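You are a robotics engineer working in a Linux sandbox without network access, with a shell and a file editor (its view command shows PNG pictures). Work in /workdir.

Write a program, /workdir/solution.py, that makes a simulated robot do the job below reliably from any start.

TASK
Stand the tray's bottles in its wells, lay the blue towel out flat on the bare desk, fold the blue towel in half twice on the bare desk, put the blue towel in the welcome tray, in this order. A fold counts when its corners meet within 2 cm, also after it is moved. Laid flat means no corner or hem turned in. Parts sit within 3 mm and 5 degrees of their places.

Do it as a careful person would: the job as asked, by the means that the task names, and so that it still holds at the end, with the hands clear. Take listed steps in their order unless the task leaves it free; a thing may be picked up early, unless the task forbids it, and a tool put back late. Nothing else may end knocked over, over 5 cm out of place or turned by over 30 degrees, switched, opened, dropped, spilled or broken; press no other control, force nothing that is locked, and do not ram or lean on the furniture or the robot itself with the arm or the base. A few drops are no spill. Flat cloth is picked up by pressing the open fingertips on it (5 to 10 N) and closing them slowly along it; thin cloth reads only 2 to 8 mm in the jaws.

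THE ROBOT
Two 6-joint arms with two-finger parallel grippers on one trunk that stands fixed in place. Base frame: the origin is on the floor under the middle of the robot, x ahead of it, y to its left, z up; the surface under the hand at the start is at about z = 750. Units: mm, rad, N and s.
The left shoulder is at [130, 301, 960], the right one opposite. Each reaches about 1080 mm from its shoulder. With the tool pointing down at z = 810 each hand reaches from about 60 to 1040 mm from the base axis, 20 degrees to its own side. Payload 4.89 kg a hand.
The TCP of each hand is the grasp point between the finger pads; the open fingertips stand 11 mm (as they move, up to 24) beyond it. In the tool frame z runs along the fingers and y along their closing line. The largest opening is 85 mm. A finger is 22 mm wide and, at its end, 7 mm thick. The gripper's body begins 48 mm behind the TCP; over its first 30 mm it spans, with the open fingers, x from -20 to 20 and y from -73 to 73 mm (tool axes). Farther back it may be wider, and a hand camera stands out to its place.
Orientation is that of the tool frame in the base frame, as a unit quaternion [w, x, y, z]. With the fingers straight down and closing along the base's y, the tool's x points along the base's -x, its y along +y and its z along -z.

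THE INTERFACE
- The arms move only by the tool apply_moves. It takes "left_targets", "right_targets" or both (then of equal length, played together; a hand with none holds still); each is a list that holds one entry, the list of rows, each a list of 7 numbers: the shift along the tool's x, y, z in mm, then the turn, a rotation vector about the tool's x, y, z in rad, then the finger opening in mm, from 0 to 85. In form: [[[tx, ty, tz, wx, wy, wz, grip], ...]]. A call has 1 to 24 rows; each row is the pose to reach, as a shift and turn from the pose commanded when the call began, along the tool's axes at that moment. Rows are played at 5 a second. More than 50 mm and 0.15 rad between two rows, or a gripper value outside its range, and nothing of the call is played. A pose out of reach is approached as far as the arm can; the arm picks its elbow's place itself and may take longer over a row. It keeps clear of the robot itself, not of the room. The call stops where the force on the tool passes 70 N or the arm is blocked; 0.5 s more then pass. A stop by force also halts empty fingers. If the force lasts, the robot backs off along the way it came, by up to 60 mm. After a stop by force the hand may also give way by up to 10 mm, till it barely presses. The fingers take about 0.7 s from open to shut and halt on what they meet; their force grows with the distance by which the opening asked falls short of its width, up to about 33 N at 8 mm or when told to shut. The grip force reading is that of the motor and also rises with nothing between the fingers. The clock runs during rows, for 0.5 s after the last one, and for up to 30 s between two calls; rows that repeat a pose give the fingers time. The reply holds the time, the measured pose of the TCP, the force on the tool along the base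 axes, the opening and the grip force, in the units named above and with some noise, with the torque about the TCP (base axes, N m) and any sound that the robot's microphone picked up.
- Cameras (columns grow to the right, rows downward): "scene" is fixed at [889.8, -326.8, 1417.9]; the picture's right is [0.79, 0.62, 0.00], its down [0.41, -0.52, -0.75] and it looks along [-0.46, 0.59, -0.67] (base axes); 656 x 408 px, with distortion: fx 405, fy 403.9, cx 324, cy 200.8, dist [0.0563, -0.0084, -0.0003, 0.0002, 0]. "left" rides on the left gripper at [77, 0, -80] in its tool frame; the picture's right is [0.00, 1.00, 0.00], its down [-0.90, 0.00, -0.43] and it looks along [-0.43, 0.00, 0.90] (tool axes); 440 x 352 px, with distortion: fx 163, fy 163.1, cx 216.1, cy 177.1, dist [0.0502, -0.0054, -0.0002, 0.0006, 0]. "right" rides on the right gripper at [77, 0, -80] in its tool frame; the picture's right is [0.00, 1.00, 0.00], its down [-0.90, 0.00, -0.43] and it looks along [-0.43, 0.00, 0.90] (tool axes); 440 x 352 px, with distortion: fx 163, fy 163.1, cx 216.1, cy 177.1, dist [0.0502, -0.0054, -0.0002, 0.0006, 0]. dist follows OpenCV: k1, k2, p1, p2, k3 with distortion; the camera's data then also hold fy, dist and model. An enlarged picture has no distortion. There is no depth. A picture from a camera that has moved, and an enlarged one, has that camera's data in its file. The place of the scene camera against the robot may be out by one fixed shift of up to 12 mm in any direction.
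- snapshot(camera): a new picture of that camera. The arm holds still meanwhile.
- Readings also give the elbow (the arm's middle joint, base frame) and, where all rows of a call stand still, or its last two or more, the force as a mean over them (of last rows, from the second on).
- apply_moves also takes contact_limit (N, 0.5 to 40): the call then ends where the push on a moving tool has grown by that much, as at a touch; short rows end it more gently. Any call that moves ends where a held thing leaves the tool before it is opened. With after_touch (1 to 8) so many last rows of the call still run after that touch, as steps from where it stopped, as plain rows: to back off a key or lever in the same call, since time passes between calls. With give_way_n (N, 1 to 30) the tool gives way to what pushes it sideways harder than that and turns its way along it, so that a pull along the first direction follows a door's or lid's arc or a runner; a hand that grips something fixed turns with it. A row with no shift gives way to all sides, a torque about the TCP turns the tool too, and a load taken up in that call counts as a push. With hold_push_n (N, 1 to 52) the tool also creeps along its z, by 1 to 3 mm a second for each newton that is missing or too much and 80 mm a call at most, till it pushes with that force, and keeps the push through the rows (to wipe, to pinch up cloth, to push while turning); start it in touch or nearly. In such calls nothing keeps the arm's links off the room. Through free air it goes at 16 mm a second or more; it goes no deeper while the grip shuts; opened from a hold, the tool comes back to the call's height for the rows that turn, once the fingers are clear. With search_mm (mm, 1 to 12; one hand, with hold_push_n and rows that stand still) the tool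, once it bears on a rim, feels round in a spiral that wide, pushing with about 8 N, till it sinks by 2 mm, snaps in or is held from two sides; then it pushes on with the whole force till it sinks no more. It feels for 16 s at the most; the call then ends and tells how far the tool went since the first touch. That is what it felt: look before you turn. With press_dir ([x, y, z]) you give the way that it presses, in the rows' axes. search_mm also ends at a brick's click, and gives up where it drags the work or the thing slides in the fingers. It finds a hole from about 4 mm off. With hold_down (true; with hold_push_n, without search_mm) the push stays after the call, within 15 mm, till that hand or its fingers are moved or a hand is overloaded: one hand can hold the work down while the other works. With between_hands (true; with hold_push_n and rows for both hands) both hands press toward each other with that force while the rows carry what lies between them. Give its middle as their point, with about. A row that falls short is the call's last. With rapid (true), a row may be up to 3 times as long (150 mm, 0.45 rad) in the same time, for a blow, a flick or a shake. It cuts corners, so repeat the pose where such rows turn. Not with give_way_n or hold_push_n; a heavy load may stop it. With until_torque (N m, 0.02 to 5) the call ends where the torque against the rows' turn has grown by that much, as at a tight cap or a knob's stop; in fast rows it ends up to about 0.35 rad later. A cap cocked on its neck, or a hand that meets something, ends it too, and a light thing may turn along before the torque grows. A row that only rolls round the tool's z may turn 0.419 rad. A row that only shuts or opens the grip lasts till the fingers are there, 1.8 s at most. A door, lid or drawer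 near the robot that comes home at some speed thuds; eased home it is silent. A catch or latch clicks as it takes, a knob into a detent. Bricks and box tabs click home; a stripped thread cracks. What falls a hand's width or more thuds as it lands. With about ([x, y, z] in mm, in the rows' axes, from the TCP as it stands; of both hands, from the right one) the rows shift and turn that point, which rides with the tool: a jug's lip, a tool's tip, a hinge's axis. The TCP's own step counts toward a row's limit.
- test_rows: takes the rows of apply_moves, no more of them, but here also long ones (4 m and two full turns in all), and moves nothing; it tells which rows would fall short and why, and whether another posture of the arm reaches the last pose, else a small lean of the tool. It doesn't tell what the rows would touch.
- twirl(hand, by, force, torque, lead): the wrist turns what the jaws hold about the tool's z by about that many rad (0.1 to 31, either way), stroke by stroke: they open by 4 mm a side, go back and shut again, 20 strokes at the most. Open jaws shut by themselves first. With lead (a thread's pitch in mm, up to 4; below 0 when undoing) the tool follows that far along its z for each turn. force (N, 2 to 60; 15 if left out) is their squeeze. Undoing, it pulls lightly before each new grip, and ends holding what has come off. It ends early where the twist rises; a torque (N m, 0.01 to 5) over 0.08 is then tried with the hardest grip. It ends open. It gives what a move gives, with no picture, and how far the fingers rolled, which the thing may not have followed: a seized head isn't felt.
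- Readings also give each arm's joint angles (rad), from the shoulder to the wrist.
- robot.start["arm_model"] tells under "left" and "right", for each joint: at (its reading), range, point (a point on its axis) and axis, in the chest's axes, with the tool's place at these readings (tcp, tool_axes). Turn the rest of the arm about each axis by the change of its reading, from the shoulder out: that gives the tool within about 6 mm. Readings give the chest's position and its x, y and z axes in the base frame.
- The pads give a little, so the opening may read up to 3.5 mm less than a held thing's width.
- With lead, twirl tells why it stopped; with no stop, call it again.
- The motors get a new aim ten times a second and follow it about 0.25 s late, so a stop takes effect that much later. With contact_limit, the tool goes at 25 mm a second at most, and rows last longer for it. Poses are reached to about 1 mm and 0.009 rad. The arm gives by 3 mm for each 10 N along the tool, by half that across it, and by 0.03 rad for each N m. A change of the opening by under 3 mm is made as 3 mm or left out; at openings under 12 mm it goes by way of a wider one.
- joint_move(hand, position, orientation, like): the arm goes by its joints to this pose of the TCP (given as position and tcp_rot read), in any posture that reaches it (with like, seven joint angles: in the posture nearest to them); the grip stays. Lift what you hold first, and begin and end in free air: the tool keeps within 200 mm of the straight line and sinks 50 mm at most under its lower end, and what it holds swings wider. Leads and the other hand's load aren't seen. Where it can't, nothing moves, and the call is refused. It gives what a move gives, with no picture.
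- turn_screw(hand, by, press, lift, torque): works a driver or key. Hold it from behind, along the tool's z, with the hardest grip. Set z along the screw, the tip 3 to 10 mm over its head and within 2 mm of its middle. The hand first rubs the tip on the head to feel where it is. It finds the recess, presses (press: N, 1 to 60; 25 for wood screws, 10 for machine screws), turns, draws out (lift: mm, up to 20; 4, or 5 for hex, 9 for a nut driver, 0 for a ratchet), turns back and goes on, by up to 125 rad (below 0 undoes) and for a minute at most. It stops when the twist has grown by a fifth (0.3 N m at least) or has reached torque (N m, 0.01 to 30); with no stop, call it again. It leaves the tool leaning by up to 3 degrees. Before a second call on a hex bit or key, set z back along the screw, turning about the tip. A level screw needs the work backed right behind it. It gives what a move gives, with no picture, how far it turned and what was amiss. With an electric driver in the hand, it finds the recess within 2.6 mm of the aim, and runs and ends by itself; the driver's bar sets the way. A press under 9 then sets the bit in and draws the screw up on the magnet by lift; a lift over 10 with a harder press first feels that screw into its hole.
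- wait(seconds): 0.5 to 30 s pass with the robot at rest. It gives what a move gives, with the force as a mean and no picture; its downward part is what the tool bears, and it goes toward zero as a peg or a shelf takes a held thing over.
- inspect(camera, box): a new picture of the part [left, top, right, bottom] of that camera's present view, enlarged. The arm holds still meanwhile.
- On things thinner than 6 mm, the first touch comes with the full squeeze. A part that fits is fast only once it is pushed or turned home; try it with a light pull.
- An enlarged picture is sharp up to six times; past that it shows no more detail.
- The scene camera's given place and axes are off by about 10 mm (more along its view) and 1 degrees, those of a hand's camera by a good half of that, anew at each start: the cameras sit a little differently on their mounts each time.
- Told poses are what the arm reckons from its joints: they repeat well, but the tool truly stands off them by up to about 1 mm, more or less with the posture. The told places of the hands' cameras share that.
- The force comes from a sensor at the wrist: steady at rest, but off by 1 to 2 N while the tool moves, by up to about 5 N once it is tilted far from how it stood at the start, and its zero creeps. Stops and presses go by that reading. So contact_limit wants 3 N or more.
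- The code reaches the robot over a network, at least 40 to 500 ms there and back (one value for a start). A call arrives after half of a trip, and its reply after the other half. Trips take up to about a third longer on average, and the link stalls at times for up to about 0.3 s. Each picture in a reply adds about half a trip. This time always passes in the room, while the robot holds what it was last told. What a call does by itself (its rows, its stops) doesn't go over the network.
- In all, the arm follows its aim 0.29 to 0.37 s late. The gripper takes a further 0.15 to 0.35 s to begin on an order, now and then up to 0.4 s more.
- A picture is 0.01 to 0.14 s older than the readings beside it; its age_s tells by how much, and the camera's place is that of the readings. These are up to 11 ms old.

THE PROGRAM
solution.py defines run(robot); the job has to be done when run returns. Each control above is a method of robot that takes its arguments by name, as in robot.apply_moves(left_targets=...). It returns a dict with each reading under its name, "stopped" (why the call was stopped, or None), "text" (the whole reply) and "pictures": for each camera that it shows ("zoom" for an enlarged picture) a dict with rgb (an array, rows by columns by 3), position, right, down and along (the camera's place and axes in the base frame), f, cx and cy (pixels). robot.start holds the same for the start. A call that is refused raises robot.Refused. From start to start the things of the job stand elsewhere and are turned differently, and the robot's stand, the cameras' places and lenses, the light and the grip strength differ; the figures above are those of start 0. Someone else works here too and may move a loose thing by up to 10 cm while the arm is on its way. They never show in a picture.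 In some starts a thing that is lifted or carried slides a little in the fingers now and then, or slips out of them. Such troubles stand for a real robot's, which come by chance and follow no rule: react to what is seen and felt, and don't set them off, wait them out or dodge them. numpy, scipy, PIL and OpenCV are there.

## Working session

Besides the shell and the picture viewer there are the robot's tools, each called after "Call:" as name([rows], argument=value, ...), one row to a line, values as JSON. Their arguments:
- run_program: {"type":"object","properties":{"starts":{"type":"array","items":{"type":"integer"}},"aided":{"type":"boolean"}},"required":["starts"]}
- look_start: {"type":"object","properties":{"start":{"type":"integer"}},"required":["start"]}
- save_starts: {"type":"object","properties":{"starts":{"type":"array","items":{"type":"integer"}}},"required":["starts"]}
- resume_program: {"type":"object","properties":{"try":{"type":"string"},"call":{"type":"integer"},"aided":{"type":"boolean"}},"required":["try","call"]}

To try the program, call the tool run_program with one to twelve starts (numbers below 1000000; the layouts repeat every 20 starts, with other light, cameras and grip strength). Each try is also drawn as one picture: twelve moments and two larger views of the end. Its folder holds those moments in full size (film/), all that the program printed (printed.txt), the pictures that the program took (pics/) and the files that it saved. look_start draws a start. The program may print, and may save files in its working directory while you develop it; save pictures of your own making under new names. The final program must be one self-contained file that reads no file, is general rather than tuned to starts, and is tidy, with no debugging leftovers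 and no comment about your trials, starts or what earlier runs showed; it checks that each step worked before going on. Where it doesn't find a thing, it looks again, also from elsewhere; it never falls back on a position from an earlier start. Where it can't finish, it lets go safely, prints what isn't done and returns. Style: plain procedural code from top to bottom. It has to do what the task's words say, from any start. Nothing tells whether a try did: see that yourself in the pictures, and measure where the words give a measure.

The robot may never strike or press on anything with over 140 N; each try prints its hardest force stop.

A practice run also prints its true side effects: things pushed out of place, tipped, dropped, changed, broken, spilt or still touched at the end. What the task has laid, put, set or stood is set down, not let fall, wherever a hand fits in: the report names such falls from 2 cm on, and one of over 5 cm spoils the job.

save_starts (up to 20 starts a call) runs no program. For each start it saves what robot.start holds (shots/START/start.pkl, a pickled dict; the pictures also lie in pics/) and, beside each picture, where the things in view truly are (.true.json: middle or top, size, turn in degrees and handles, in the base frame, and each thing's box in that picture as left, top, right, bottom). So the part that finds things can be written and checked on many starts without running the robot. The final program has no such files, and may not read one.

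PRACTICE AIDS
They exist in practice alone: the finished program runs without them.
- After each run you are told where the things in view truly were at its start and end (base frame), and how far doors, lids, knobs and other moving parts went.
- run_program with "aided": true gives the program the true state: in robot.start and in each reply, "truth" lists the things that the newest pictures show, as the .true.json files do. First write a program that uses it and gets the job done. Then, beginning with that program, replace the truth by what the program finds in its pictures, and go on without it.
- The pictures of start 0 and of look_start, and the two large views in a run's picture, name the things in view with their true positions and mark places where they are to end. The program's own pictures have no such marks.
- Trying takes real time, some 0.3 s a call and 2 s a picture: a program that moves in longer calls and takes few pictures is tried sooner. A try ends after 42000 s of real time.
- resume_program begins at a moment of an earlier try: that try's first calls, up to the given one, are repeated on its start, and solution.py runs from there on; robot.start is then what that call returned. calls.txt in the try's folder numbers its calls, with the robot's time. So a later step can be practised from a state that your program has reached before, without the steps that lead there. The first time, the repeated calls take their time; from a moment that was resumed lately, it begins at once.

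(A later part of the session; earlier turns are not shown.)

```bash
cd /workdir && cat src/b_see.py src/c_tray.py
```

```text
# ---------------------------------------------------------------- seeing

def corrected(pic, fix):
    """The picture with its camera turned by fix[:3] / 200 and shifted by fix[3:], in the camera's own axes."""
    axes = np.c_[pic["right"], pic["down"], pic["along"]]
    right, downward, along = (axes @ turned(fix[:3] / 200)).T
    return dict(pic, position=pic["position"] + axes @ fix[3:], right=right, down=downward, along=along)


def picture(h, box):
    pic = corrected(read(world["robot"].inspect(camera=h, box=[float(b) for b in box]))["pictures"]["zoom"], hand[h]["fix"])
    dev_keep(h, pic)  # dev
    return pic


def look_at(h, target, distance, half_width, yaw=0.0, lean=0.26):
    """Takes a picture of the target from about that distance, clear of the fingers."""
    R = down(yaw, lean, yaw + np.pi)
    p = target - R @ (CAMERA + distance * unit([-0.26, 0, 0.966]))
    for _ in range(30):
        if not reaches(h, p, R):
            p = p + at(10 * unit(ARM_BASE[h] + [450, 0] - p[:2]), 0)
    travel({h: [rise(h, min(p[2], 900)), (p, R, 85)]}, rest=1)
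    return picture(h, [216 - half_width, 150 - 0.8 * half_width, 216 + half_width, 150 + 0.8 * half_width])


def project(pic, points):
    d = np.asarray(points, float) - pic["position"]
    depth = d @ pic["along"]
    return np.stack([pic["cx"] + pic["f"] * (d @ pic["right"]) / depth, pic["cy"] + pic["f"] * (d @ pic["down"]) / depth], -1)


def on_level(pic, pixels, z):
    """Where the rays of these pixels meet the level z, as x and y."""
    uv = (np.asarray(pixels, float) - [pic["cx"], pic["cy"]]) / pic["f"]
    ray = pic["along"] + uv[..., :1] * pic["right"] + uv[..., 1:] * pic["down"]
    return pic["position"][:2] + ray[..., :2] * (z - pic["position"][2]) / np.minimum(ray[..., 2:], -0.05)


def in_view(pic, points, margin=0):
    uv = project(pic, points)
    return np.all((uv >= margin) & (uv <= np.array(pic["rgb"].shape[1::-1]) - 1 - margin), axis=-1)


def sample(pic, image, points):
    uv = project(pic, points)
    return map_coordinates(image, [uv[..., 1], uv[..., 0]], order=1, mode="nearest")


def channels(pic, blur=0.7):
    return cv2.split(cv2.GaussianBlur(pic["rgb"].astype(np.float32), (0, 0), blur))


def level_grid(pic, z, step):
    """A grid of points on the level z over all that the picture shows; its rows run along x."""
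    h, w = pic["rgb"].shape[:2]
    seen = np.clip(on_level(pic, [[0, 0], [w, 0], [0, h], [w, h]], z), pic["position"][:2] - 560, pic["position"][:2] + 560)
    xs, ys = (np.arange(low, high, step) for low, high in zip(seen.min(0), seen.max(0)))
    return at(np.stack(np.meshgrid(xs, ys, indexing="ij"), -1), z)


def towel_mask(pic, darkest=25):
    r, g, b = channels(pic, 0.8)
    return ((b - r > 0.08 * (b + r + 10)) & (b > g) & (b > darkest)).astype(np.uint8)


def well_middle(pic, image, middle):
    """Refines the middle of a well from the steps in brightness along rays."""
    rays = toward(np.linspace(0, 2 * np.pi, 48, endpoint=False)).T
    radii = WELL_RADIUS + np.arange(-3.5, 4, 0.2)
    for _ in range(3):
        values = sample(pic, image, at(middle + rays[:, None] * radii[:, None], WELL_MOUTH))
        edge = radii[gaussian_filter1d(values, 3, axis=1, order=1, mode="nearest").argmax(1)]
        fit = least_squares(lambda v: edge - v[2] - rays @ v[:2], [0, 0, WELL_RADIUS], loss="soft_l1", f_scale=0.4)
        middle = middle + fit.x[:2]
    return middle


def empty_wells(pic):
    """The middles of all that looks like an empty well, the clearest first."""
    step = 1.5
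    image = np.log(channels(pic, 0.4)[0] + 8)
    grid = level_grid(pic, WELL_MOUTH, step)
    top = cv2.GaussianBlur(sample(pic, image, grid), (0, 0), 0.8)
    steps = []
    for ray in toward(np.linspace(0, 2 * np.pi, 16, endpoint=False)).T:
        inside, outside = (np.roll(top, -np.round(ray * (WELL_RADIUS + d) / step).astype(int), (0, 1)) for d in (-3, 4.5))
        steps.append(outside - inside)
    score = np.sort(steps, axis=0)[1:6].mean(0) * cv2.erode(in_view(pic, grid).astype(np.uint8), np.ones((21, 21)))
    peaks = (score > 0.12) & (score == cv2.dilate(score, np.ones((21, 21))))
    return [well_middle(pic, image, p[:2]) for p in grid[peaks][np.argsort(-score[peaks])[:8]]]


def row_of_three(points):
    """The three of the points that stand as the wells do, from near to far, or None."""
    for trio in combinations(points, 3):
        a, b, c = max(([trio[i], trio[i - 1], trio[i - 2]] for i in range(3)), key=lambda t: norm(t[0] - t[2]))
        if abs(norm(c - a) - 2 * WELL_PITCH) < 9 and norm(a + c - 2 * b) < 9:
            return np.array([a, b, c] if a[0] < c[0] else [c, b, a])
    return None


def bottle_masks(pic):
    """The pixels of the bottles' green glass, and those that are as black as their caps."""
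    r, g, b = channels(pic)
    green = (g > 1.25 * r + 2) & (g > 1.03 * b)
    bright = np.median(r)
    black = ~green & (r - b < 0.1 * (r + b) + 2) & (b - r < 0.14 * (r + b) + 3) & (r < bright)
    return green, black


def caps(pic):
    """The pixels of the middles of the black patches that border on green glass; a small one has to be very dark."""
    green, black = bottle_masks(pic)
    shade = pic["rgb"][..., 1] / np.median(pic["rgb"][..., 0])
    black = cv2.morphologyEx(black.astype(np.uint8), cv2.MORPH_OPEN, np.ones((3, 3)))
    count, labels, stats, middles = cv2.connectedComponentsWithStats(black)
    found = []
    for i in range(1, count):
        pixels_per_mm = pic["f"] / norm(at(on_level(pic, middles[i], TRAY_RIM + 30), TRAY_RIM + 30) - pic["position"])
        if max(210 * shade[labels == i].mean(), 70) < stats[i, cv2.CC_STAT_AREA] / pixels_per_mm ** 2 < 1400:
            size = 2 * int(8 * pixels_per_mm) + 3
            if np.sum(green & (cv2.dilate((labels == i).astype(np.uint8), np.ones((size, size))) > 0)) > 50 * pixels_per_mm ** 2:
                found.append(middles[i])
    return found


# ---------------------------------------------------------------- the tray and the desk

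def overview(h, xy):
    travel({h: [rise(h, 900), (at(xy, 1120), down(0, 0.15), 85)]}, rest=1)
    return picture(h, [65, 5, 375, 253])


def standing_bottles(pic):
    return [on_level(pic, cap, TRAY_FLOOR + BOTTLE_HEIGHT - CAP_DEPTH) for cap in caps(pic)]


def wells_in(pic):
    """The row of wells, whether they are empty or hold a bottle."""
    return row_of_three(empty_wells(pic) + standing_bottles(pic))


def search_wells():
    for xy in ((590, 30), (590, 240), (590, -170), (500, 130), (680, 130), (500, -80), (680, -80)):
        pic = overview("right", xy)
        wells = wells_in(pic)
        if wells is not None:
            return wells
    raise Trouble("the tray's wells were not found")


def calibrate():
    """Finds how each hand camera sits on its mount, from pictures of the wells taken from several sides."""
    for _ in range(3):
        wells, views = search_wells(), []
        for h in ("right", "left"):
            for yaw, lean, distance in ((0, 0.26, 350), (-1.3, 0.26, 250), (0, 0.45, 260), (0, 0, 240), (1.3, 0.26, 250)):
                try:
                    pic = look_at(h, at(wells[1], TRAY_RIM), distance, 90, yaw, lean)
                except Trouble:
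                    continue
                row = row_of_three(empty_wells(pic))
                if row is not None:
                    views.append((h, pic, project(pic, at(row, WELL_MOUTH))))
            park(h)

        def misfit(v):
            fixes = {"left": v[:6], "right": v[6:12]}
            gaps = [2 * (on_level(corrected(pic, fixes[h]), pixels, WELL_MOUTH + v[12]).ravel() - v[13:]) for h, pic, pixels in views]
            return np.concatenate(gaps + [v[:12] / 4, 2 * v[12:13]])

        if all(sum(view[0] == h for view in views) >= 3 for h in HANDS):
            fit = least_squares(misfit, np.r_[np.zeros(13), wells.ravel()], loss="soft_l1")
            log("calibrate", len(views), str(fit.x[:13].round(1).tolist()), np.abs(fit.fun[:-13]).max().round(1))  # dev
            if np.abs(fit.fun[:-13]).max() < 6:
                hand["left"]["fix"], hand["right"]["fix"] = fit.x[:6], fit.x[6:12]
                return fit.x[13:].reshape(3, 2)
    raise Trouble("the pictures of the wells do not agree")


def note_tray(wells, axis):
    """Notes where the tray stands; axis points roughly from its wells to its middle."""
    square = across(unit(wells[2] - wells[0]))
    axis = square * np.sign(square @ axis)
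    middle = wells.mean(0) + WELLS_FROM_MIDDLE * axis
    reach = np.abs(np.c_[axis, across(axis)]) @ TRAY_HALF
    world["tray"] = {"wells": wells, "axis": axis, "middle": middle, "low": middle - reach, "high": middle + reach}
    world["tray_end"] = max(middle[1] + reach[1], wells[:, 1].max() + 78)


def find_tray(wells):
    """Notes the tray; its compartment lies on the side of the wells where the bottles are."""
    pic = look_at("right", at(wells[1], TRAY_RIM), 380, 140)
    offsets = on_level(pic, np.argwhere(bottle_masks(pic)[0])[:, ::-1], TRAY_RIM) - wells[1]
    axis = across(unit(wells[2] - wells[0]))
    near = (np.abs(offsets @ across(axis)) < 120) & (np.abs(offsets @ axis) < 320)
    if not near.any():
        raise Trouble("no bottles were seen in the tray")
    note_tray(wells, axis * np.median(offsets[near] @ axis))


def desk_edge(pic, axis, span, stretch):
    """The coordinate, within span along this base axis, of the clearest straight edge that runs over the stretch."""
    ours, others = np.arange(*span, 1.0), np.arange(*stretch, 5.0)
    grid = np.stack(np.meshgrid(ours, others, indexing="ij"), -1)
    grid = at(grid[..., ::-1] if axis else grid, DESK)
    red, green, blue = (np.log(sample(pic, c, grid) + 8) for c in channels(pic))
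    steps = [gaussian_filter1d(layer, 3, axis=0, order=1, mode="nearest") for layer in (green - blue, (red + green) / 4)]
    strength = np.abs(np.median(np.sum(steps, axis=0) * in_view(pic, grid, 3), axis=1))
    return ours[strength.argmax()] if strength.max() > 0.012 else None


def find_desk():
    """Notes the desk's front edge and its end at the wall."""
    low, high = world["tray"]["low"], world["tray"]["high"]
    for y in (400, 300, 480):
        pic = overview("left", (low[0] + 190, high[1] + y))
        front = desk_edge(pic, 0, (low[0] - 130, low[0] + 20), (high[1] + 30, high[1] + 480))
        wall = desk_edge(pic, 1, (high[1] + 440, high[1] + 800), (low[0] + 20, low[0] + 300))
        if front and wall:
            world.update(front=front, wall=wall)
            return
    raise Trouble("the desk's edges were not found")
```

```bash
cd /workdir && cat src/d_bottles.py src/h_run.py; cat dev/b.sh dev/l.sh
```

```text
# ---------------------------------------------------------------- the bottles

def look_at_tray():
    """Notes where the tray is now; gives its empty wells and the bottles that are not in a well."""
    for attempt in range(4):
        axis = world["tray"]["axis"]
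        if attempt:
            note_tray(search_wells(), axis)
        pic = look_at("right", at(world["tray"]["middle"] - 15 * axis, 840), 280 + 30 * attempt, 105 + 12 * attempt)
        wells = wells_in(pic)
        if wells is not None:
            note_tray(wells, axis)
            bottles = standing_bottles(pic)
            empty = [well for well in wells if all(norm(well - bottle) > 10 for bottle in bottles)]
            loose = [bottle for bottle in bottles if norm(wells - bottle).min() > 10]
            log("tray", rel(wells[1]), "loose", rel(loose) if loose else "", "empty", len(empty), tray_truth(wells, bottles))  # dev
            if len(loose) >= len(empty) or loose and attempt > 1:
                return empty, loose
    raise Trouble("a bottle or the tray was not found")


def lying_bottle(pic, cap):
    """The middle of the bottle with this cap and the way from its foot to its cap, if it lies on its side."""
    red, _, blue = channels(pic)
    green, level = bottle_masks(pic)[0], TRAY_FLOOR + 22
    top = on_level(pic, cap, level)
    ways = toward(np.linspace(0, 2 * np.pi, 180, endpoint=False)).T

    def share(mask, distances):
        patch = np.array(list(product(distances, np.linspace(-12, 12, 9))))
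        points = top - patch[:, :1] * ways[:, None] + patch[:, 1:] * across(ways)[:, None]
        return sample(pic, mask.astype(float), at(points, level)).mean(1)

    shoulder, label = share(green, [14, 17]), share(~green & (red < 1.85 * blue), [32, 42])
    foot = share(green, [60, 65, 70]) * (shoulder > 0.4) * (label > 0.6)
    if foot.max() < 0.5:
        return None
    way = unit(ways[foot > 0.8 * foot.max()].sum(0))
    return top - 35 * way, way


def open_and_rise():
    """Opens the right hand a little and draws it back along its fingers."""
    p, R = hand["right"]["p"], hand["right"]["R"]
    move("right", grip=46, rest=3)
    travel({"right": [(p - 70 * R[:, 2], None, None)]}, speed=100)
    travel({"right": [rise("right", 900)]})


def grip_bottle():
    """Shuts the right hand; it opens again unless it then holds something as wide as a bottle."""
    move("right", grip=0, rest=2)
    log("grip", hands())  # dev
    if abs(hand["right"]["opening"] - BOTTLE_WIDTH) > 4:
        raise Trouble("the jaws missed the bottle")


def take_standing(pic, bottle, others):
    """Grips a standing bottle, with the fingers as far from the other bottles and the towel as they can be."""
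    cloth = towel_mask(pic).astype(float)

    def room(yaw):
        fingers = bottle + np.linspace(-60, 60, 13)[:, None] * across(toward(yaw))
        walls = np.abs((fingers[3:-3] - compartment()) @ tray_axes()) - COMPARTMENT_HALF
        gap = min([norm(fingers - other).min() for other in others] + [45])
        return gap - 30 * sample(pic, cloth, at(fingers[3:-3], 790)).max() - 10 * (walls.max() > -5) - 4 * abs(yaw)

    yaw = max(np.linspace(-1.4, 1.2, 14), key=room)
    travel({"right": [(at(bottle, 900), down(yaw), 52), (at(bottle, 880), None, None)]}, rest=1)
    if all(norm(seen - bottle) > 11 for seen in standing_bottles(picture("right", [150, 130, 290, 242]))):
        raise Moved("the bottle is no longer where it was")
    if touch_down("right", TRAY_FLOOR + BOTTLE_GRIP) and hand["right"]["p"][2] > TRAY_FLOOR + BOTTLE_GRIP + 6:
        raise Trouble("a finger met something beside the bottle")
    grip_bottle()


def take_lying(middle, R):
    """Grips a lying bottle; one that lies against the tray's wall is first rolled off it."""
    tips = at(middle, TRAY_FLOOR + 2) + [0, 0, 11 * np.hypot(*R[:2, 2])] - 12 * R[:, 2] + 11 * R[2, 2] * -UP
    travel({"right": [rise("right", 900), (at(tips, 900), R, 46), (tips + 45 * UP, None, None)]})
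    for _ in range(3):
        touch_down("right", tips[2] - 9)
        if hand["right"]["p"][2] < tips[2] + 6:
            break
        inward = R[:, 1] * np.sign(R[:2, 1] @ (compartment() - middle))
        move("right", hand["right"]["p"] + 3 * UP + 9 * inward, speed=25)
    move("right", hand["right"]["p"] + 2 * UP)
    grip_bottle()


def free_spots(others):
    """Places in the compartment, those with the most room first."""
    spots = [compartment() + tray_axes() @ offset for offset in product((-55, -25, 0, 25, 55), (-45, 0, 45))]
    return sorted(spots, key=lambda s: norm(s - compartment()) / 4 - min([norm(s - other) for other in others] + [110]))


def set_down_at(spot, R):
    """Lifts the held bottle over the rim, turns it and lowers it till it touches."""
    travel({"right": [(at(hand["right"]["p"], 855), None, None), (at(spot, 855), R, None)]}, speed=120)
    touch_down("right", TRAY_FLOOR + 15)
    open_and_rise()


def stand_up(middle, way, others):
    """Takes a lying bottle aslant and stands it; where it lies awkwardly, lays it handier first."""
    slant = down(heading(way), 0.85, heading(-way))
    grip = at(middle + 6 * way, TRAY_FLOOR + 25)
    if reaches("right", grip + 120 * UP, slant) and fits("right", grip, slant, others) and abs(heading(way) + 0.5) < 1.6:
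        for spot, yaw in product(free_spots(others), (0, -0.5, 0.5, -1)):
            R, p = down(yaw, np.pi / 2 - 0.85, yaw), at(spot, TRAY_FLOOR + 48)
            if fits("right", p + 4 * UP, R, others):
                take_lying(grip[:2], slant)
                return set_down_at(spot, R)
    handy = heading(world["tray"]["axis"] * -np.sign(world["tray"]["axis"][1]))
    turn = wrap(handy - heading(way))
    yaw = min((wrap(heading(way), np.pi) + k * np.pi for k in (-1, 0, 1)), key=lambda y: abs(y + turn / 2 + 0.3))
    take_lying(middle, down(np.clip(yaw, -2, 1.6)))
    set_down_at(free_spots(others)[0], down(np.clip(yaw + turn, -2, 1.6)))


def held_well(pic):
    """Whether the bottle's foot shows where it should under the jaws."""
    depths = np.arange(10, 100.0)
    front = hand["right"]["p"] + at([BOTTLE_WIDTH / 2, 0], depths) @ hand["right"]["R"].T
    green = depths[sample(pic, bottle_masks(pic)[0].astype(float), front) > 0.5]
    log("held", green.max() if len(green) else None, held_truth())  # dev
    return len(green) > 0 and abs(green.max() + 1 - BOTTLE_GRIP) < 10 and hand["right"]["opening"] > BOTTLE_WIDTH - 2


def carry_to(well, others):
    """Brings the held bottle beside the well and looks at both; gives the well's middle, or None if either has shifted."""
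    axis = world["tray"]["axis"]
    start, beside = hand["right"]["p"][:2], well + 56 * axis
    crowded = any(norm(np.linspace(start, beside, 20) - other).min() < 62 for other in others)
    z = TRAY_FLOOR + BOTTLE_GRIP + (100 if crowded else 55)
    R = down(wrap(heading(axis) - np.pi / 2, np.pi))
    travel({"right": [(at(start, z), None, None), (at(beside, z), R, None)]}, speed=120, rest=1)
    pic = picture("right", [116, 105, 316, 265])
    seen = [w for w in empty_wells(pic) if norm(w - well) < 12]
    log("well seen", [(w - well).round(1) for w in seen], hands())  # dev
    return seen[0] if held_well(pic) and seen else None


def seat_bottle(well):
    """Lowers the held bottle into the well, letting the well's mouth guide it; False if it stays outside."""
    over, seated = TRAY_RIM + BOTTLE_GRIP + 14, TRAY_RIM + tip_length(BOTTLE_WIDTH) + 2
    for miss in ([0, 0], [3.5, 0], [-3.5, 0], [0, 3.5], [0, -3.5]):
        travel({"right": [rise("right", over), (at(well + miss, max(over, hand["right"]["p"][2])), None, None)]}, speed=80, rest=1)
        if touch_down("right", seated):
            route({"right": [(None, None, None)]}, rest=12, hold_push_n=6, give_way_n=1)
        log("seat", hands(), held_truth())  # dev
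        if hand["right"]["opening"] < BOTTLE_WIDTH - 2:
            return False
        if hand["right"]["p"][2] < seated + 5:
            move("right", at(hand["right"]["p"], seated + 1))
            return True
    return False


def put_bottle_back(others):
    """Stands the held bottle in the compartment, wherever the tray is now."""
    travel({"right": [rise("right", 880)]}, speed=120)
    if hand["right"]["opening"] > 10:
        wells = wells_in(overview("left", world["tray"]["middle"] + [40, 290]))
        park("left")
        if wells is not None:
            note_tray(wells, world["tray"]["axis"])
        spot = min(free_spots(others)[:4], key=lambda s: norm(s - hand["right"]["p"][:2]))
        move("right", at(spot, 880), speed=120)
        touch_down("right", TRAY_FLOOR + 35)


def stand_bottles():
    """Stands the bottles in the wells, the far well first, till a picture shows a cap over each well."""
    make_way("right")
    for _ in range(30):
        empty, loose = look_at_tray()
        if not empty:
            return
        loose.sort(key=lambda b: (b - empty[-1]) @ world["tray"]["axis"])
        pic = look_at("right", at(loose[0], 830), 190, 95)
        cap = min(caps(pic), key=lambda c: norm(on_level(pic, c, 830) - loose[0]), default=None)
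        if cap is None:
            continue
        try:
            lying = lying_bottle(pic, cap)
            if lying:
                log("lying", rel(lying[0]), lying[1].round(2))  # dev
                stand_up(*lying, loose[1:])
                continue
            take_standing(pic, on_level(pic, cap, TRAY_FLOOR + BOTTLE_HEIGHT - CAP_DEPTH), loose[1:])
            well = carry_to(empty[-1], loose[1:])
            if well is None or not seat_bottle(well):
                put_bottle_back(loose[1:])
        except Trouble as trouble:
            log("trouble", trouble)  # dev
        open_and_rise()
    raise Trouble("not every well holds a bottle")


# ---------------------------------------------------------------- the job

def look_around():
    park("left")
    find_tray(calibrate())
    park("right")
    find_desk()


def run(robot):
    world["robot"] = robot
    read(robot.start)
    for h in HANDS:
        hand[h]["grip"] = 85
    tasks = ["stand the bottles in the wells", "lay the towel out flat", "fold the towel twice", "put the towel in the tray"]
    steps = [(0, look_around), (0, stand_bottles), (1, lay_out_flat), (2, first_fold), (2, second_fold), (2, even_out_on_desk),
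             (3, stand_bottles), (3, put_in_tray), (3, stand_bottles), (3, even_out_in_tray)]
    done, troubles = 0, 0
    done = dev_begin(robot)  # dev
    while done < len(steps) and troubles < 8:
        try:
            log("===", steps[done][1].__name__, D["n"] - 1)  # dev
            steps[done][1]()
            done += 1
        except Trouble as trouble:
            print("Setback:", trouble)
            log("SETBACK", trouble, hands())  # dev
            put_towel_down()
            troubles += 1
            troubles += D.get("impatience", 0) * (not isinstance(trouble, Moved))  # dev
            done = done if isinstance(trouble, Moved) else min(done, 2)
    route({h: [rise(h, 1000)] for h in HANDS})
    print("Done." if done == len(steps) else "Not done: " + ", ".join(tasks[steps[done][0]:]))
#!/bin/bash
# dev/b.sh "params" [extra files]
cd /workdir; echo -e "\nP = dict($1)" > /tmp/p.py; shift
dev/mk.sh src/*.py dev/hooks.py dev/folds.py /tmp/p.py "$@"
#!/bin/bash
cd /workdir; for d in runs/$1*; do echo "## $d"; sed -n "/${2:-.}/,\$p" $d/log.txt | grep -v " still \| survey \| CV \| leans \| taut\|flat?\| lag \| size \| hold \| tray \[[0-9]\|=== stand" | sed 's/sides \[[^]]*\] //; s/ r\[[^ ]*o=85.[0-9]//' | cut -c1-${3:-150} | grep -v "pinch.*r\["; done
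```

```bash
cd /workdir && cat src/e_cloth.py
```

```text
# ---------------------------------------------------------------- seeing the towel

def on_desk(depth, side):
    """The point so far behind the desk's front edge and so far to the left of the tray."""
    return np.array([world["front"] + depth, world["tray_end"] + side])


def area(outline):
    return cv2.contourArea(outline.astype(np.float32), True)


def towel_outline(pic, z, darkest=25):
    """The outline of the largest blue patch, anticlockwise on the level z with a point every 2 mm, or None."""
    r, _, b = channels(pic)
    near = cv2.dilate(towel_mask(pic, darkest), np.ones((5, 5)))
    blueness = cv2.resize(np.where(near, (b - r) / (b + r + 10), -0.2), None, fx=3, fy=3)
    hem = 2 * int(3.5 * pic["f"] / (pic["position"][2] - z)) + 1
    blue = cv2.morphologyEx((blueness > 0.03).astype(np.uint8), cv2.MORPH_CLOSE, np.ones((hem, hem)))
    contours = cv2.findContours(blue, cv2.RETR_EXTERNAL, cv2.CHAIN_APPROX_NONE)[0]
    largest = max(contours, key=cv2.contourArea, default=None)
    if largest is None or len(largest) < 200:
        return None
    points = gaussian_filter1d(on_level(pic, (largest[:, 0] - 1) / 3, z), 2, axis=0, mode="wrap")
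    points = points if area(points) > 0 else points[::-1]
    way = np.r_[0, np.cumsum(norm(np.diff(points, axis=0)))]
    return np.stack([np.interp(np.arange(0, way[-1], 2.0), way, c) for c in points.T], -1)


def survey(middle=None, z=DESK + 4):
    """The outline of the whole towel, seen from above."""
    middle = on_desk(190, 220) if middle is None else middle
    for attempt in range(8):
        h = "left" if middle[1] > world["tray"]["low"][1] else "right"
        make_way(h)
        travel({h: [rise(h, 880), (at(middle + [40, 0], min(1070 + 30 * attempt, 1150)), down(0, 0.15), 85)]}, rest=1)
        pic = picture(h, [85, 20, 355, 236])
        outline = towel_outline(pic, z)
        log("survey", None if outline is None else round(area(outline) / 1000), towel_truth())  # dev
        if outline is not None and in_view(pic, at(outline, z), 3).all():
            world.update(outline=outline, level=z, eye=pic["position"])
            return outline
        middle = on_desk(190, (-100, 400, -450)[attempt % 3]) if outline is None else np.clip(outline.mean(0), on_desk(40, -550), on_desk(300, 400))
    raise Trouble("the towel was not found")


def still_there(h):
    """Whether this hand's camera shows no wood inside the outline that was last seen, at any height that the towel may have."""
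    pic = picture(h, [60, 100, 380, 351])
    outline, eye, level = world["outline"], world["eye"], world["level"]
    inside = outline + 0.6 * across(np.roll(outline, -5, 0) - np.roll(outline, 5, 0))
    depths = np.array([cv2.pointPolygonTest(outline.astype(np.float32), tuple(point), True) for point in inside])
    inside = at(inside[(depths > 9) & (norm(outline - hand[h]["p"][:2]) < 170)], level)
    r, _, b = channels(pic)
    heights = np.arange(0, 80, 10) if level == DESK + 4 and not lies_flat(outline) else np.zeros(1)
    points = inside + (eye - inside) * heights[:, None, None] / (eye[2] - level)
    wood = (sample(pic, r - 1.4 * b, points) > 6) & in_view(pic, points)
    log("still", wood.all(0).sum())  # dev
    return wood.all(0).sum() < 20


def straight_fit(points):
    """A point on the line through these points, its direction, and how far they stray from it."""
    middle = points.mean(0)
    way = np.linalg.svd(points - middle, full_matrices=False)[2][0]
    return middle, way * np.sign(way @ (points[-1] - points[0])), np.abs((points - middle) @ across(way)).max()


def tip_at(outline, i):
    """The outline's tip at this index; a square, crisp one is likely to be one of the towel's own corners."""
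    a, way_in, stray_in = straight_fit(outline[np.arange(i - 22, i - 2) % len(outline)])
    b, way_out, stray_out = straight_fit(outline[np.arange(i + 3, i + 23) % len(outline)])
    tip = {"index": i, "point": outline[i], "square": False}
    if abs(way_in @ way_out) < 0.17 and max(stray_in, stray_out) < 1.5:
        meet = a + way_in * ((b - a) @ across(way_out)) / (way_in @ across(way_out))
        if norm(outline - meet).min() < 4:
            tip.update(point=meet, square=True)
    return tip


def tips(outline):
    before, after = outline - np.roll(outline, 8, 0), np.roll(outline, -8, 0) - outline
    bend = wrap(heading(after.T) - heading(before.T))
    return [tip_at(outline, i) for i in np.flatnonzero((bend > 0.7) & (bend == maximum_filter1d(bend, 17, mode="wrap")))]


def inward_at(outline, point):
    """The direction from this point of the outline into the cloth."""
    around = point + np.array(list(product(range(-40, 41, 4), repeat=2)))
    contour = outline.astype(np.float32)
    return unit(np.mean([p for p in around if norm(p - point) < 42 and cv2.pointPolygonTest(contour, tuple(p), False) > 0], 0) - point)


def as_rectangle(outline):
    """The outline's four outermost tips, anticlockwise with a long side first, and the lengths of the sides."""
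    box = cv2.boxPoints(cv2.minAreaRect(outline.astype(np.float32)))
    u, v = sorted((box[1] - box[0], box[2] - box[1]), key=norm, reverse=True)
    u = unit(u)
    corners = np.array([tip_at(outline, np.argmax(outline @ (a * u + b * across(u))))["point"] for a, b in ((-1, -1), (1, -1), (1, 1), (-1, 1))])
    return corners, norm(np.roll(corners, -1, 0) - corners)


def far_corners(outline):
    """The right and the left end of the outline's far long side."""
    corners = as_rectangle(outline)[0]
    return corners[:2] if corners[1, 1] > corners[0, 1] else corners[2:]


def on_bare_desk(outline):
    tray = np.abs((outline - world["tray"]["middle"]) @ tray_axes()) - TRAY_HALF
    depths = outline[:, 0] - world["front"]
    return tray.max(1).min() > 2 and depths.min() > 12 and depths.max() < DESK_DEPTH - 12


def lies_flat(outline):
    """Whether the towel shows its full size and has no corner missing."""
    corners, sides = as_rectangle(outline)
    beyond = max(-cv2.pointPolygonTest(corners.astype(np.float32), tuple(point), True) for point in outline)
    log("flat?", sides.round(), round(beyond), round(area(outline) / TOWEL_LONG / TOWEL_SHORT, 3))  # dev
    return np.abs(sides - [TOWEL_LONG, TOWEL_SHORT] * 2).max() < 15 and beyond < 20 and area(outline) > 0.96 * TOWEL_LONG * TOWEL_SHORT


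# ---------------------------------------------------------------- handling the towel

HOLD_YAW = {"left": np.pi / 2, "right": -np.pi / 2}  # the jaws close along x and the cameras face each other
LEAST_SPAN = 185.0                                   # which keeps the cameras apart


def room_for_fingers(point, R, width):
    """Whether both fingertips come down on the desk or on the floor of the tray's compartment."""
    ends = point + np.array(list(product((-11, 11), (-width / 2 - 7, width / 2 + 7)))) @ R[:2, :2].T
    off_tray = (np.abs((ends - world["tray"]["middle"]) @ tray_axes()) > TRAY_HALF + 3).any(1)
    in_compartment = (np.abs((ends - compartment()) @ tray_axes()) < COMPARTMENT_HALF - 3).all()
    return in_compartment or off_tray.all() and np.all(np.abs(ends[:, 0] - world["front"] - DESK_DEPTH / 2) < DESK_DEPTH / 2 + 4)


def pinch_poses(h, point, yaw, width, freedom=0.0):
    """The (cost, position, orientation) of each way to put both fingertips on this point, about this yaw, best first."""
    poses = []
    for twist in np.arange(-int(freedom / 0.26), int(freedom / 0.26) + 1) * 0.26:
        if abs(yaw + twist) > {"left": 2.9, "right": 2.0}[h] or not room_for_fingers(point, down(yaw + twist), width):
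            continue
        for lean in np.arange(-12, 13) * 0.07:
            R = down(yaw + twist, lean, yaw + twist)
            p = at(point, DESK + 11 * abs(np.sin(lean))) - tip_length(width) * R[:, 2]
            if fits(h, p, R) and reaches(h, p + 75 * UP, R):
                poses.append((abs(twist) + abs(lean), p, R))
    return sorted(poses, key=lambda pose: pose[0])


def hands_apart(left, right):
    gaps = norm(hand_balls(*left)[:, None] - hand_balls(*right)) - HAND_BALLS[:, 3] - HAND_BALLS[:, 3:]
    return gaps.min() > 25


def pair_poses(a, b, width, freedom=0.0):
    """Poses for both hands that pinch these two points across the line between them, or None."""
    right, left = (a, b) if (b - a) @ toward(1.15) > 0 else (b, a)
    yaw = heading(left - right)
    if abs(yaw - 1.6) > 0.75 or norm(a - b) < LEAST_SPAN:
        return None
    rights, lefts = pinch_poses("right", right, yaw - np.pi, width, freedom), pinch_poses("left", left, yaw, width, freedom)
    for r, l in sorted(product(rights[:30], lefts[:30]), key=lambda pair: pair[0][0] + pair[1][0]):
        if hands_apart(l[1:], r[1:]):
            return {"left": l[1:], "right": r[1:]}
    return None


def hover(poses, width):
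    """Brings the hands over their poses, and makes sure that the towel has not been moved meanwhile."""
    travel({h: [rise(h, 900), (p + 75 * UP, R, width)] for h, (p, R) in poses.items()}, rest=1)
    if not still_there(next(iter(poses))):
        raise Moved("the towel is no longer where it was")


def pinch(poses, width, thickness=1.2):
    """Presses the open fingertips on the cloth and shuts them along it, wider if they catch less than this thickness."""
    hover(poses, width)
    travel({h: [(p + 25 * UP, None, None)] for h, (p, R) in poses.items()})
    for h, (p, R) in poses.items():
        for opening in (width, width + 14):
            touch_down(h, p[2] - 10)
            rows = [(hand[h]["p"], R, grip) for grip in (opening, opening, *np.linspace(opening - 4, 0, 8), 0)]
            play({h: rows}, hold_push_n=7, press_dir=(-R[2]).tolist())
            move(h, hand[h]["p"] + 6 * UP)
            log("pinch", hands())  # dev
            if hand[h]["opening"] > thickness:
                break
            move(h, grip=width + 14, rest=3)
            move(h, p + 25 * UP + at(7 * unit(world["outline"].mean(0) - p[:2] + 1e-6), 0) * (thickness < 3))
        else:
            raise Trouble("the jaws did not catch the towel")


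def fingertips(h):
    return hand[h]["p"] + tip_length(0) * hand[h]["R"][:, 2]


def hold_pose(h, tip, yaw=None):
    """How a hand holds the towel with its fingertips at this point: leaning as far as its reach asks, and off the left shoulder."""
    outward = unit(tip[:2] - ARM_BASE[h])
    off_shoulder = turned([0, max(345 - norm([tip[0], world["tray_end"] + 42] - ARM_BASE["left"]), 0) / 160, 0])
    for lean in np.arange(0.15 * (h == "right"), 1.3, 0.05):
        R = off_shoulder @ down(HOLD_YAW[h] if yaw is None else yaw, lean, heading(outward))
        p = tip - tip_length(0) * R[:, 2]
        if reaches(h, p + at(6 * outward, 0), R):
            break
    return p, R, None


def deepest(limit, side, z):
    """How far behind the desk's front edge, up to this limit, the right hand can hold the towel."""
    depths = np.arange(limit, limit - 60, -5)
    return next((depth for depth in depths if fits("right", *hold_pose("right", at(on_desk(depth, side), z))[:2])), depths[-1])


def check_held(hands):
    if any(hand[h]["opening"] < 1.2 for h in hands):
        raise Trouble("the towel slipped out of the jaws")


def carry(paths, yaw=None, speed=120, rest=0):
    """Takes the held towel through these points."""
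    travel({h: [hold_pose(h, p, yaw) for p in path] for h, path in paths.items()}, speed=speed, rest=rest)
    check_held(paths)


def lift(hands, z):
    travel({h: [rise(h, z)] for h in hands}, speed=130)
    check_held(hands)


def lay_down(ends, way, hang, drag=60, yaw=None, floor=DESK):
    """Brushes the hanging towel's foot over the floor and lowers the rest onto it, till the fingertips are at these ends."""
    paths = {h: np.linspace(at(end - (hang + drag) * way, floor + hang + 12), at(end, floor + 18), 5) for h, end in ends.items()}
    carry({h: [path[0] + 15 * UP, path[0]] for h, path in paths.items()}, yaw, rest=3)
    carry({h: path[1:] for h, path in paths.items()}, yaw)


def let_go(hands, width, way):
    travel({h: [(None, None, width)] for h in hands}, rest=3)
    travel({h: [(hand[h]["p"] + at(15 * way, 45), None, None)] for h in hands}, speed=80)


def put_towel_down():
    """Lowers the towel onto the desk if a hand has lifted it, and frees both hands."""
    holding = [h for h in HANDS if hand[h]["grip"] == 0 and hand[h]["opening"] > 1.2 and hand[h]["p"][2] > 800]
    if holding:
        ends = {h: np.clip(fingertips(h)[:2], on_desk(220, 50 if len(holding) > 1 or h == "right" else 200), on_desk(220, 450)) for h in holding}
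        route({h: [hold_pose(h, at(end, z)) for z in (1050, 780)] for h, end in ends.items()}, speed=120)
    route({h: [(None, None, 50)] for h in HANDS}, rest=3)
    route({h: [rise(h, 930)] for h in HANDS}, speed=120)
```

```bash
cd /workdir && cat src/f_flat.py
```

```text
# ---------------------------------------------------------------- laying the towel flat

def edge_from(outline, tip, step, squares):
    """The far end of the fairly straight stretch of the outline that starts at this tip, and whether it is a square tip."""
    indices = (tip["index"] + step * np.arange(min(240, len(outline) // 2))) % len(outline)
    run, farthest = outline[indices] - outline[indices[0]], tip["point"]
    for k in np.flatnonzero((norm(run) > 195) & (norm(run) < TOWEL_LONG + 15)):
        inward = step * run[:k] @ across(unit(run[k]))
        if indices[k] in squares and norm(run[k]) > 220 and inward.min() > -40 and inward.max() < 70:
            return squares[indices[k]], True
        if np.abs(inward).max() < 0.06 * norm(run[k]):
            farthest = outline[indices[k]]
    return farthest, False


def hem_hold(worth, a, b, whole):
    """A hold by the ends of the stretch of hem that runs anticlockwise from a to b."""
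    along = unit(b - a)
    points = np.maximum([a + 15 * along, b - 15 * along] + 24 * across(along), [world["front"] + 25, -np.inf])
    return {"worth": worth - 0.35 * ((a + b)[0] - 2 * world["front"]), "tips": (a, b), "points": points, "width": 36, "whole": whole}


def tip_hold(outline, a, b):
    """A hold by any two tips of the outline."""
    points = a + 26 * inward_at(outline, a), b + 26 * inward_at(outline, b)
    return {"worth": norm(a - b) - 0.7 * ((a + b)[0] - 2 * world["front"]), "tips": (a, b), "points": points, "width": 42, "whole": False}


def holds(outline):
    """The most promising ways to hold the towel: by a whole long hem, a part of one, another hem, or tips far apart."""
    all_tips, shown = tips(outline), area(outline) / TOWEL_LONG / TOWEL_SHORT
    squares = {tip["index"]: tip["point"] for tip in all_tips if tip["square"] and shown > 0.36}
    found = [tip_hold(outline, a, b) for a, b in combinations([tip["point"] for tip in all_tips], 2) if 200 < norm(a - b) < 460]
    for tip in (tip for tip in all_tips if tip["index"] in squares):
        edges = {step: edge_from(outline, tip, step, squares) for step in (1, -1)}
        for step, (end, whole) in edges.items():
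            length, other = norm(end - tip["point"]), norm(edges[-step][0] - tip["point"])
            is_long = length > TOWEL_SHORT + 20 or not whole and edges[-step][1] and abs(other - TOWEL_SHORT) < 20
            is_short = whole or other > TOWEL_SHORT + 20
            if length > 0 and not (whole and step < 0):
                worth = length + (500 + 100 * whole if is_long else 150 if is_short else 300)
                found.append(hem_hold(worth, *(tip["point"], end)[::step], whole and length > TOWEL_LONG - 25))
    corners, sides = as_rectangle(outline)
    found += [hem_hold(950, corners[i], corners[i + 1], True) for i in (0, 2) if shown > 0.8 and abs(sides[i] - TOWEL_LONG) < 25]
    if shown < 0.58 and np.abs(sides[::2] - TOWEL_LONG).max() < 25:
        found.append(hem_hold(1300, *far_corners(outline), True))
    found = [hold for hold in found if max(tip[0] for tip in hold["tips"]) > world["front"] + 8 and norm(np.subtract(*hold["points"])) > LEAST_SPAN]
    found = sorted(found, key=lambda hold: -hold["worth"])[:7]
    for hold in found:
        hold["poses"] = pair_poses(*hold["points"], hold["width"], 1.3)
        if not hold["poses"]:
            hold["worth"] -= max(0.3 * hold["worth"], 60) * (1 + (not right_hand_gets(min(hold["points"], key=lambda p: p @ toward(1.15)))))
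    return sorted(found, key=lambda hold: -hold["worth"])


def right_hand_gets(point):
    return point[1] < world["tray_end"] + 130 and bool(pinch_poses("right", point, -1.3, 42, 0.8))


def hang_taut():
    """Lifts the pinched towel clear of the desk and draws it taut between the hands."""
    lift(HANDS, 900)
    right, left = fingertips("right")[:2], fingertips("left")[:2]
    span, angle = norm(left - right), heading(left - right)
    base = on_desk(90, 42)
    paths = {h: [] for h in HANDS}
    for part in (1 / 3, 2 / 3, 1):
        paths["right"].append(at(right + part * (base - right), 876 + 190 * part))
        paths["left"].append(paths["right"][-1] + at(span * toward(angle + part * (np.pi / 2 - angle)), 0))
    carry(paths, speed=150, rest=2)
    room = min(base[1] + 430, world["wall"] - 90) - hand["left"]["p"][1]
    if abs(span + 30 - TOWEL_LONG) > 11 and route({"left": [(hand["left"]["p"] + [0, room, 0], None, None)]}, speed=20, contact_limit=3):
        move("left", hand["left"]["p"] - [0, 4, 0], rest=2)
    log("taut", round(span), hands(), towel_truth())  # dev
    check_held(HANDS)


def draw_over_edge():
    """Lowers the hanging towel before the desk's edge and draws it onto the desk, which brings its free corners to the front."""
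    sides = {h: fingertips(h)[1] - world["tray_end"] for h in HANDS}
    last = deepest(285, sides["right"], 770)
    for stage in (((-33, 1066), (-33, 810)), ((last - 75, 800), (last, 770))):
        carry({h: [at(on_desk(depth, sides[h]), z) for depth, z in stage] for h in HANDS})
    let_go(HANDS, 40, toward(0))


def lay_toward_robot():
    """Lays the towel down that hangs from a long hem, that hem nearest."""
    sides = {h: fingertips(h)[1] - world["tray_end"] for h in HANDS}
    hang, last = TOWEL_SHORT - 40, 62
    drag = deepest(380, sides["right"], DESK + hang + 20) - last - hang
    lay_down({h: on_desk(last, sides[h]) for h in HANDS}, toward(np.pi), hang, drag)
    let_go(HANDS, 75, np.zeros(2))


def pinch_near(outline, point):
    """Pinches the towel's border with the left hand, as near to this point as the hand gets."""
    for tip in sorted(outline[::4], key=lambda p: norm(p - point)):
        inward = inward_at(outline, tip)
        poses = pinch_poses("left", tip + 28 * inward, wrap(heading(inward) - np.pi / 2 - 0.5, np.pi) + 0.5, 44, 0.8)
        if poses:
            return pinch({"left": poses[0][1:]}, 44)
    raise Trouble("the towel lies out of reach")


def bring_within_reach(outline, hold):
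    """Drags one tip of this hold to where its hand can pinch it; gives where both tips should be then."""
    (right, right_point), (left, _) = sorted(zip(hold["tips"], hold["points"]), key=lambda pair: pair[1] @ toward(1.15))
    if right_hand_gets(right_point):
        moved, kept, end = left, right, np.maximum(right_point + [0, np.clip(0.9 * norm(left - right), 270, 330)], on_desk(110, 0))
    else:
        moved, kept, end = right, left, on_desk(140, 55)
    log("drag", rel([moved, end]))  # dev
    pinch_near(outline, moved)
    start = fingertips("left")[:2]
    travel({"left": [(at(start, 835), None, None), (at(end, 835), None, None), (at(end, 795), None, None)]}, speed=100)
    let_go(["left"], 60, unit(end - start))
    return kept, end + 25 * unit(end - kept)


def hold_near(outline, places):
    """The hold by the tips of the outline that are nearest to these two places."""
    points = [(tip["point"], 0) for tip in tips(outline)] + [(point, 45) for point in outline[::4]]
    hold = tip_hold(outline, *(min(points, key=lambda p: norm(p[0] - place) + p[1])[0] for place in places))
    return dict(hold, poses=pair_poses(*hold["points"], hold["width"], 1.3))


def draw_out(outline):
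    """Hangs the towel from its farthest tip and lays it down in a line along the desk."""
    log("draw out")  # dev
    pinch_near(outline, outline[np.argmax(norm(outline - outline.mean(0)))])
    lift(["left"], 1000)
    carry({"left": [at(fingertips("left"), 1200), at(on_desk(150, 70), 1200)]}, 0, rest=3)
    carry({"left": [at(on_desk(150, 70), 1110), at(on_desk(150, 220), 1010), at(on_desk(150, 430), 775)]}, 0)
    let_go(["left"], 50, toward(np.pi / 2))


def lay_out_flat():
    """Spreads the towel again and again till it lies flat, its long sides along the desk."""
    best, stalls, drags, failures = 0, 0, 0, 0
    for _ in range(36):
        outline = survey()
        if midline_poses(outline):
            return
        if drags in (1, 2):
            choices = [hold_near(outline, places)]
        else:
            stalls = 0 if area(outline) > 1.03 * best else stalls + 1
            best = max(best, area(outline))
            choices = holds(outline)[max(stalls - 3, 0) + failures // 2:]
            choices = [hold for hold in choices if hold["poses"] or not drags]
        try:
            if not choices or stalls > 5:
                best, drags = 0, 0
                draw_out(outline)
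            elif choices[0]["poses"]:
                log("spread", choices[0]["whole"], round(choices[0]["worth"]), rel(choices[0]["points"]), "stalls", stalls)  # dev
                pinch(choices[0]["poses"], choices[0]["width"])
                hang_taut()
                if choices[0]["whole"] and stalls % 3 != 2:
                    lay_toward_robot()
                else:
                    draw_over_edge()
                drags = 0
            else:
                places = bring_within_reach(outline, choices[0])
                drags += 1
            failures = 0
        except Trouble as trouble:
            log("trouble", trouble, hands())  # dev
            put_towel_down()
            best, drags, failures = 0, 0, failures + 1
    raise Trouble("the towel does not lie flat")
```

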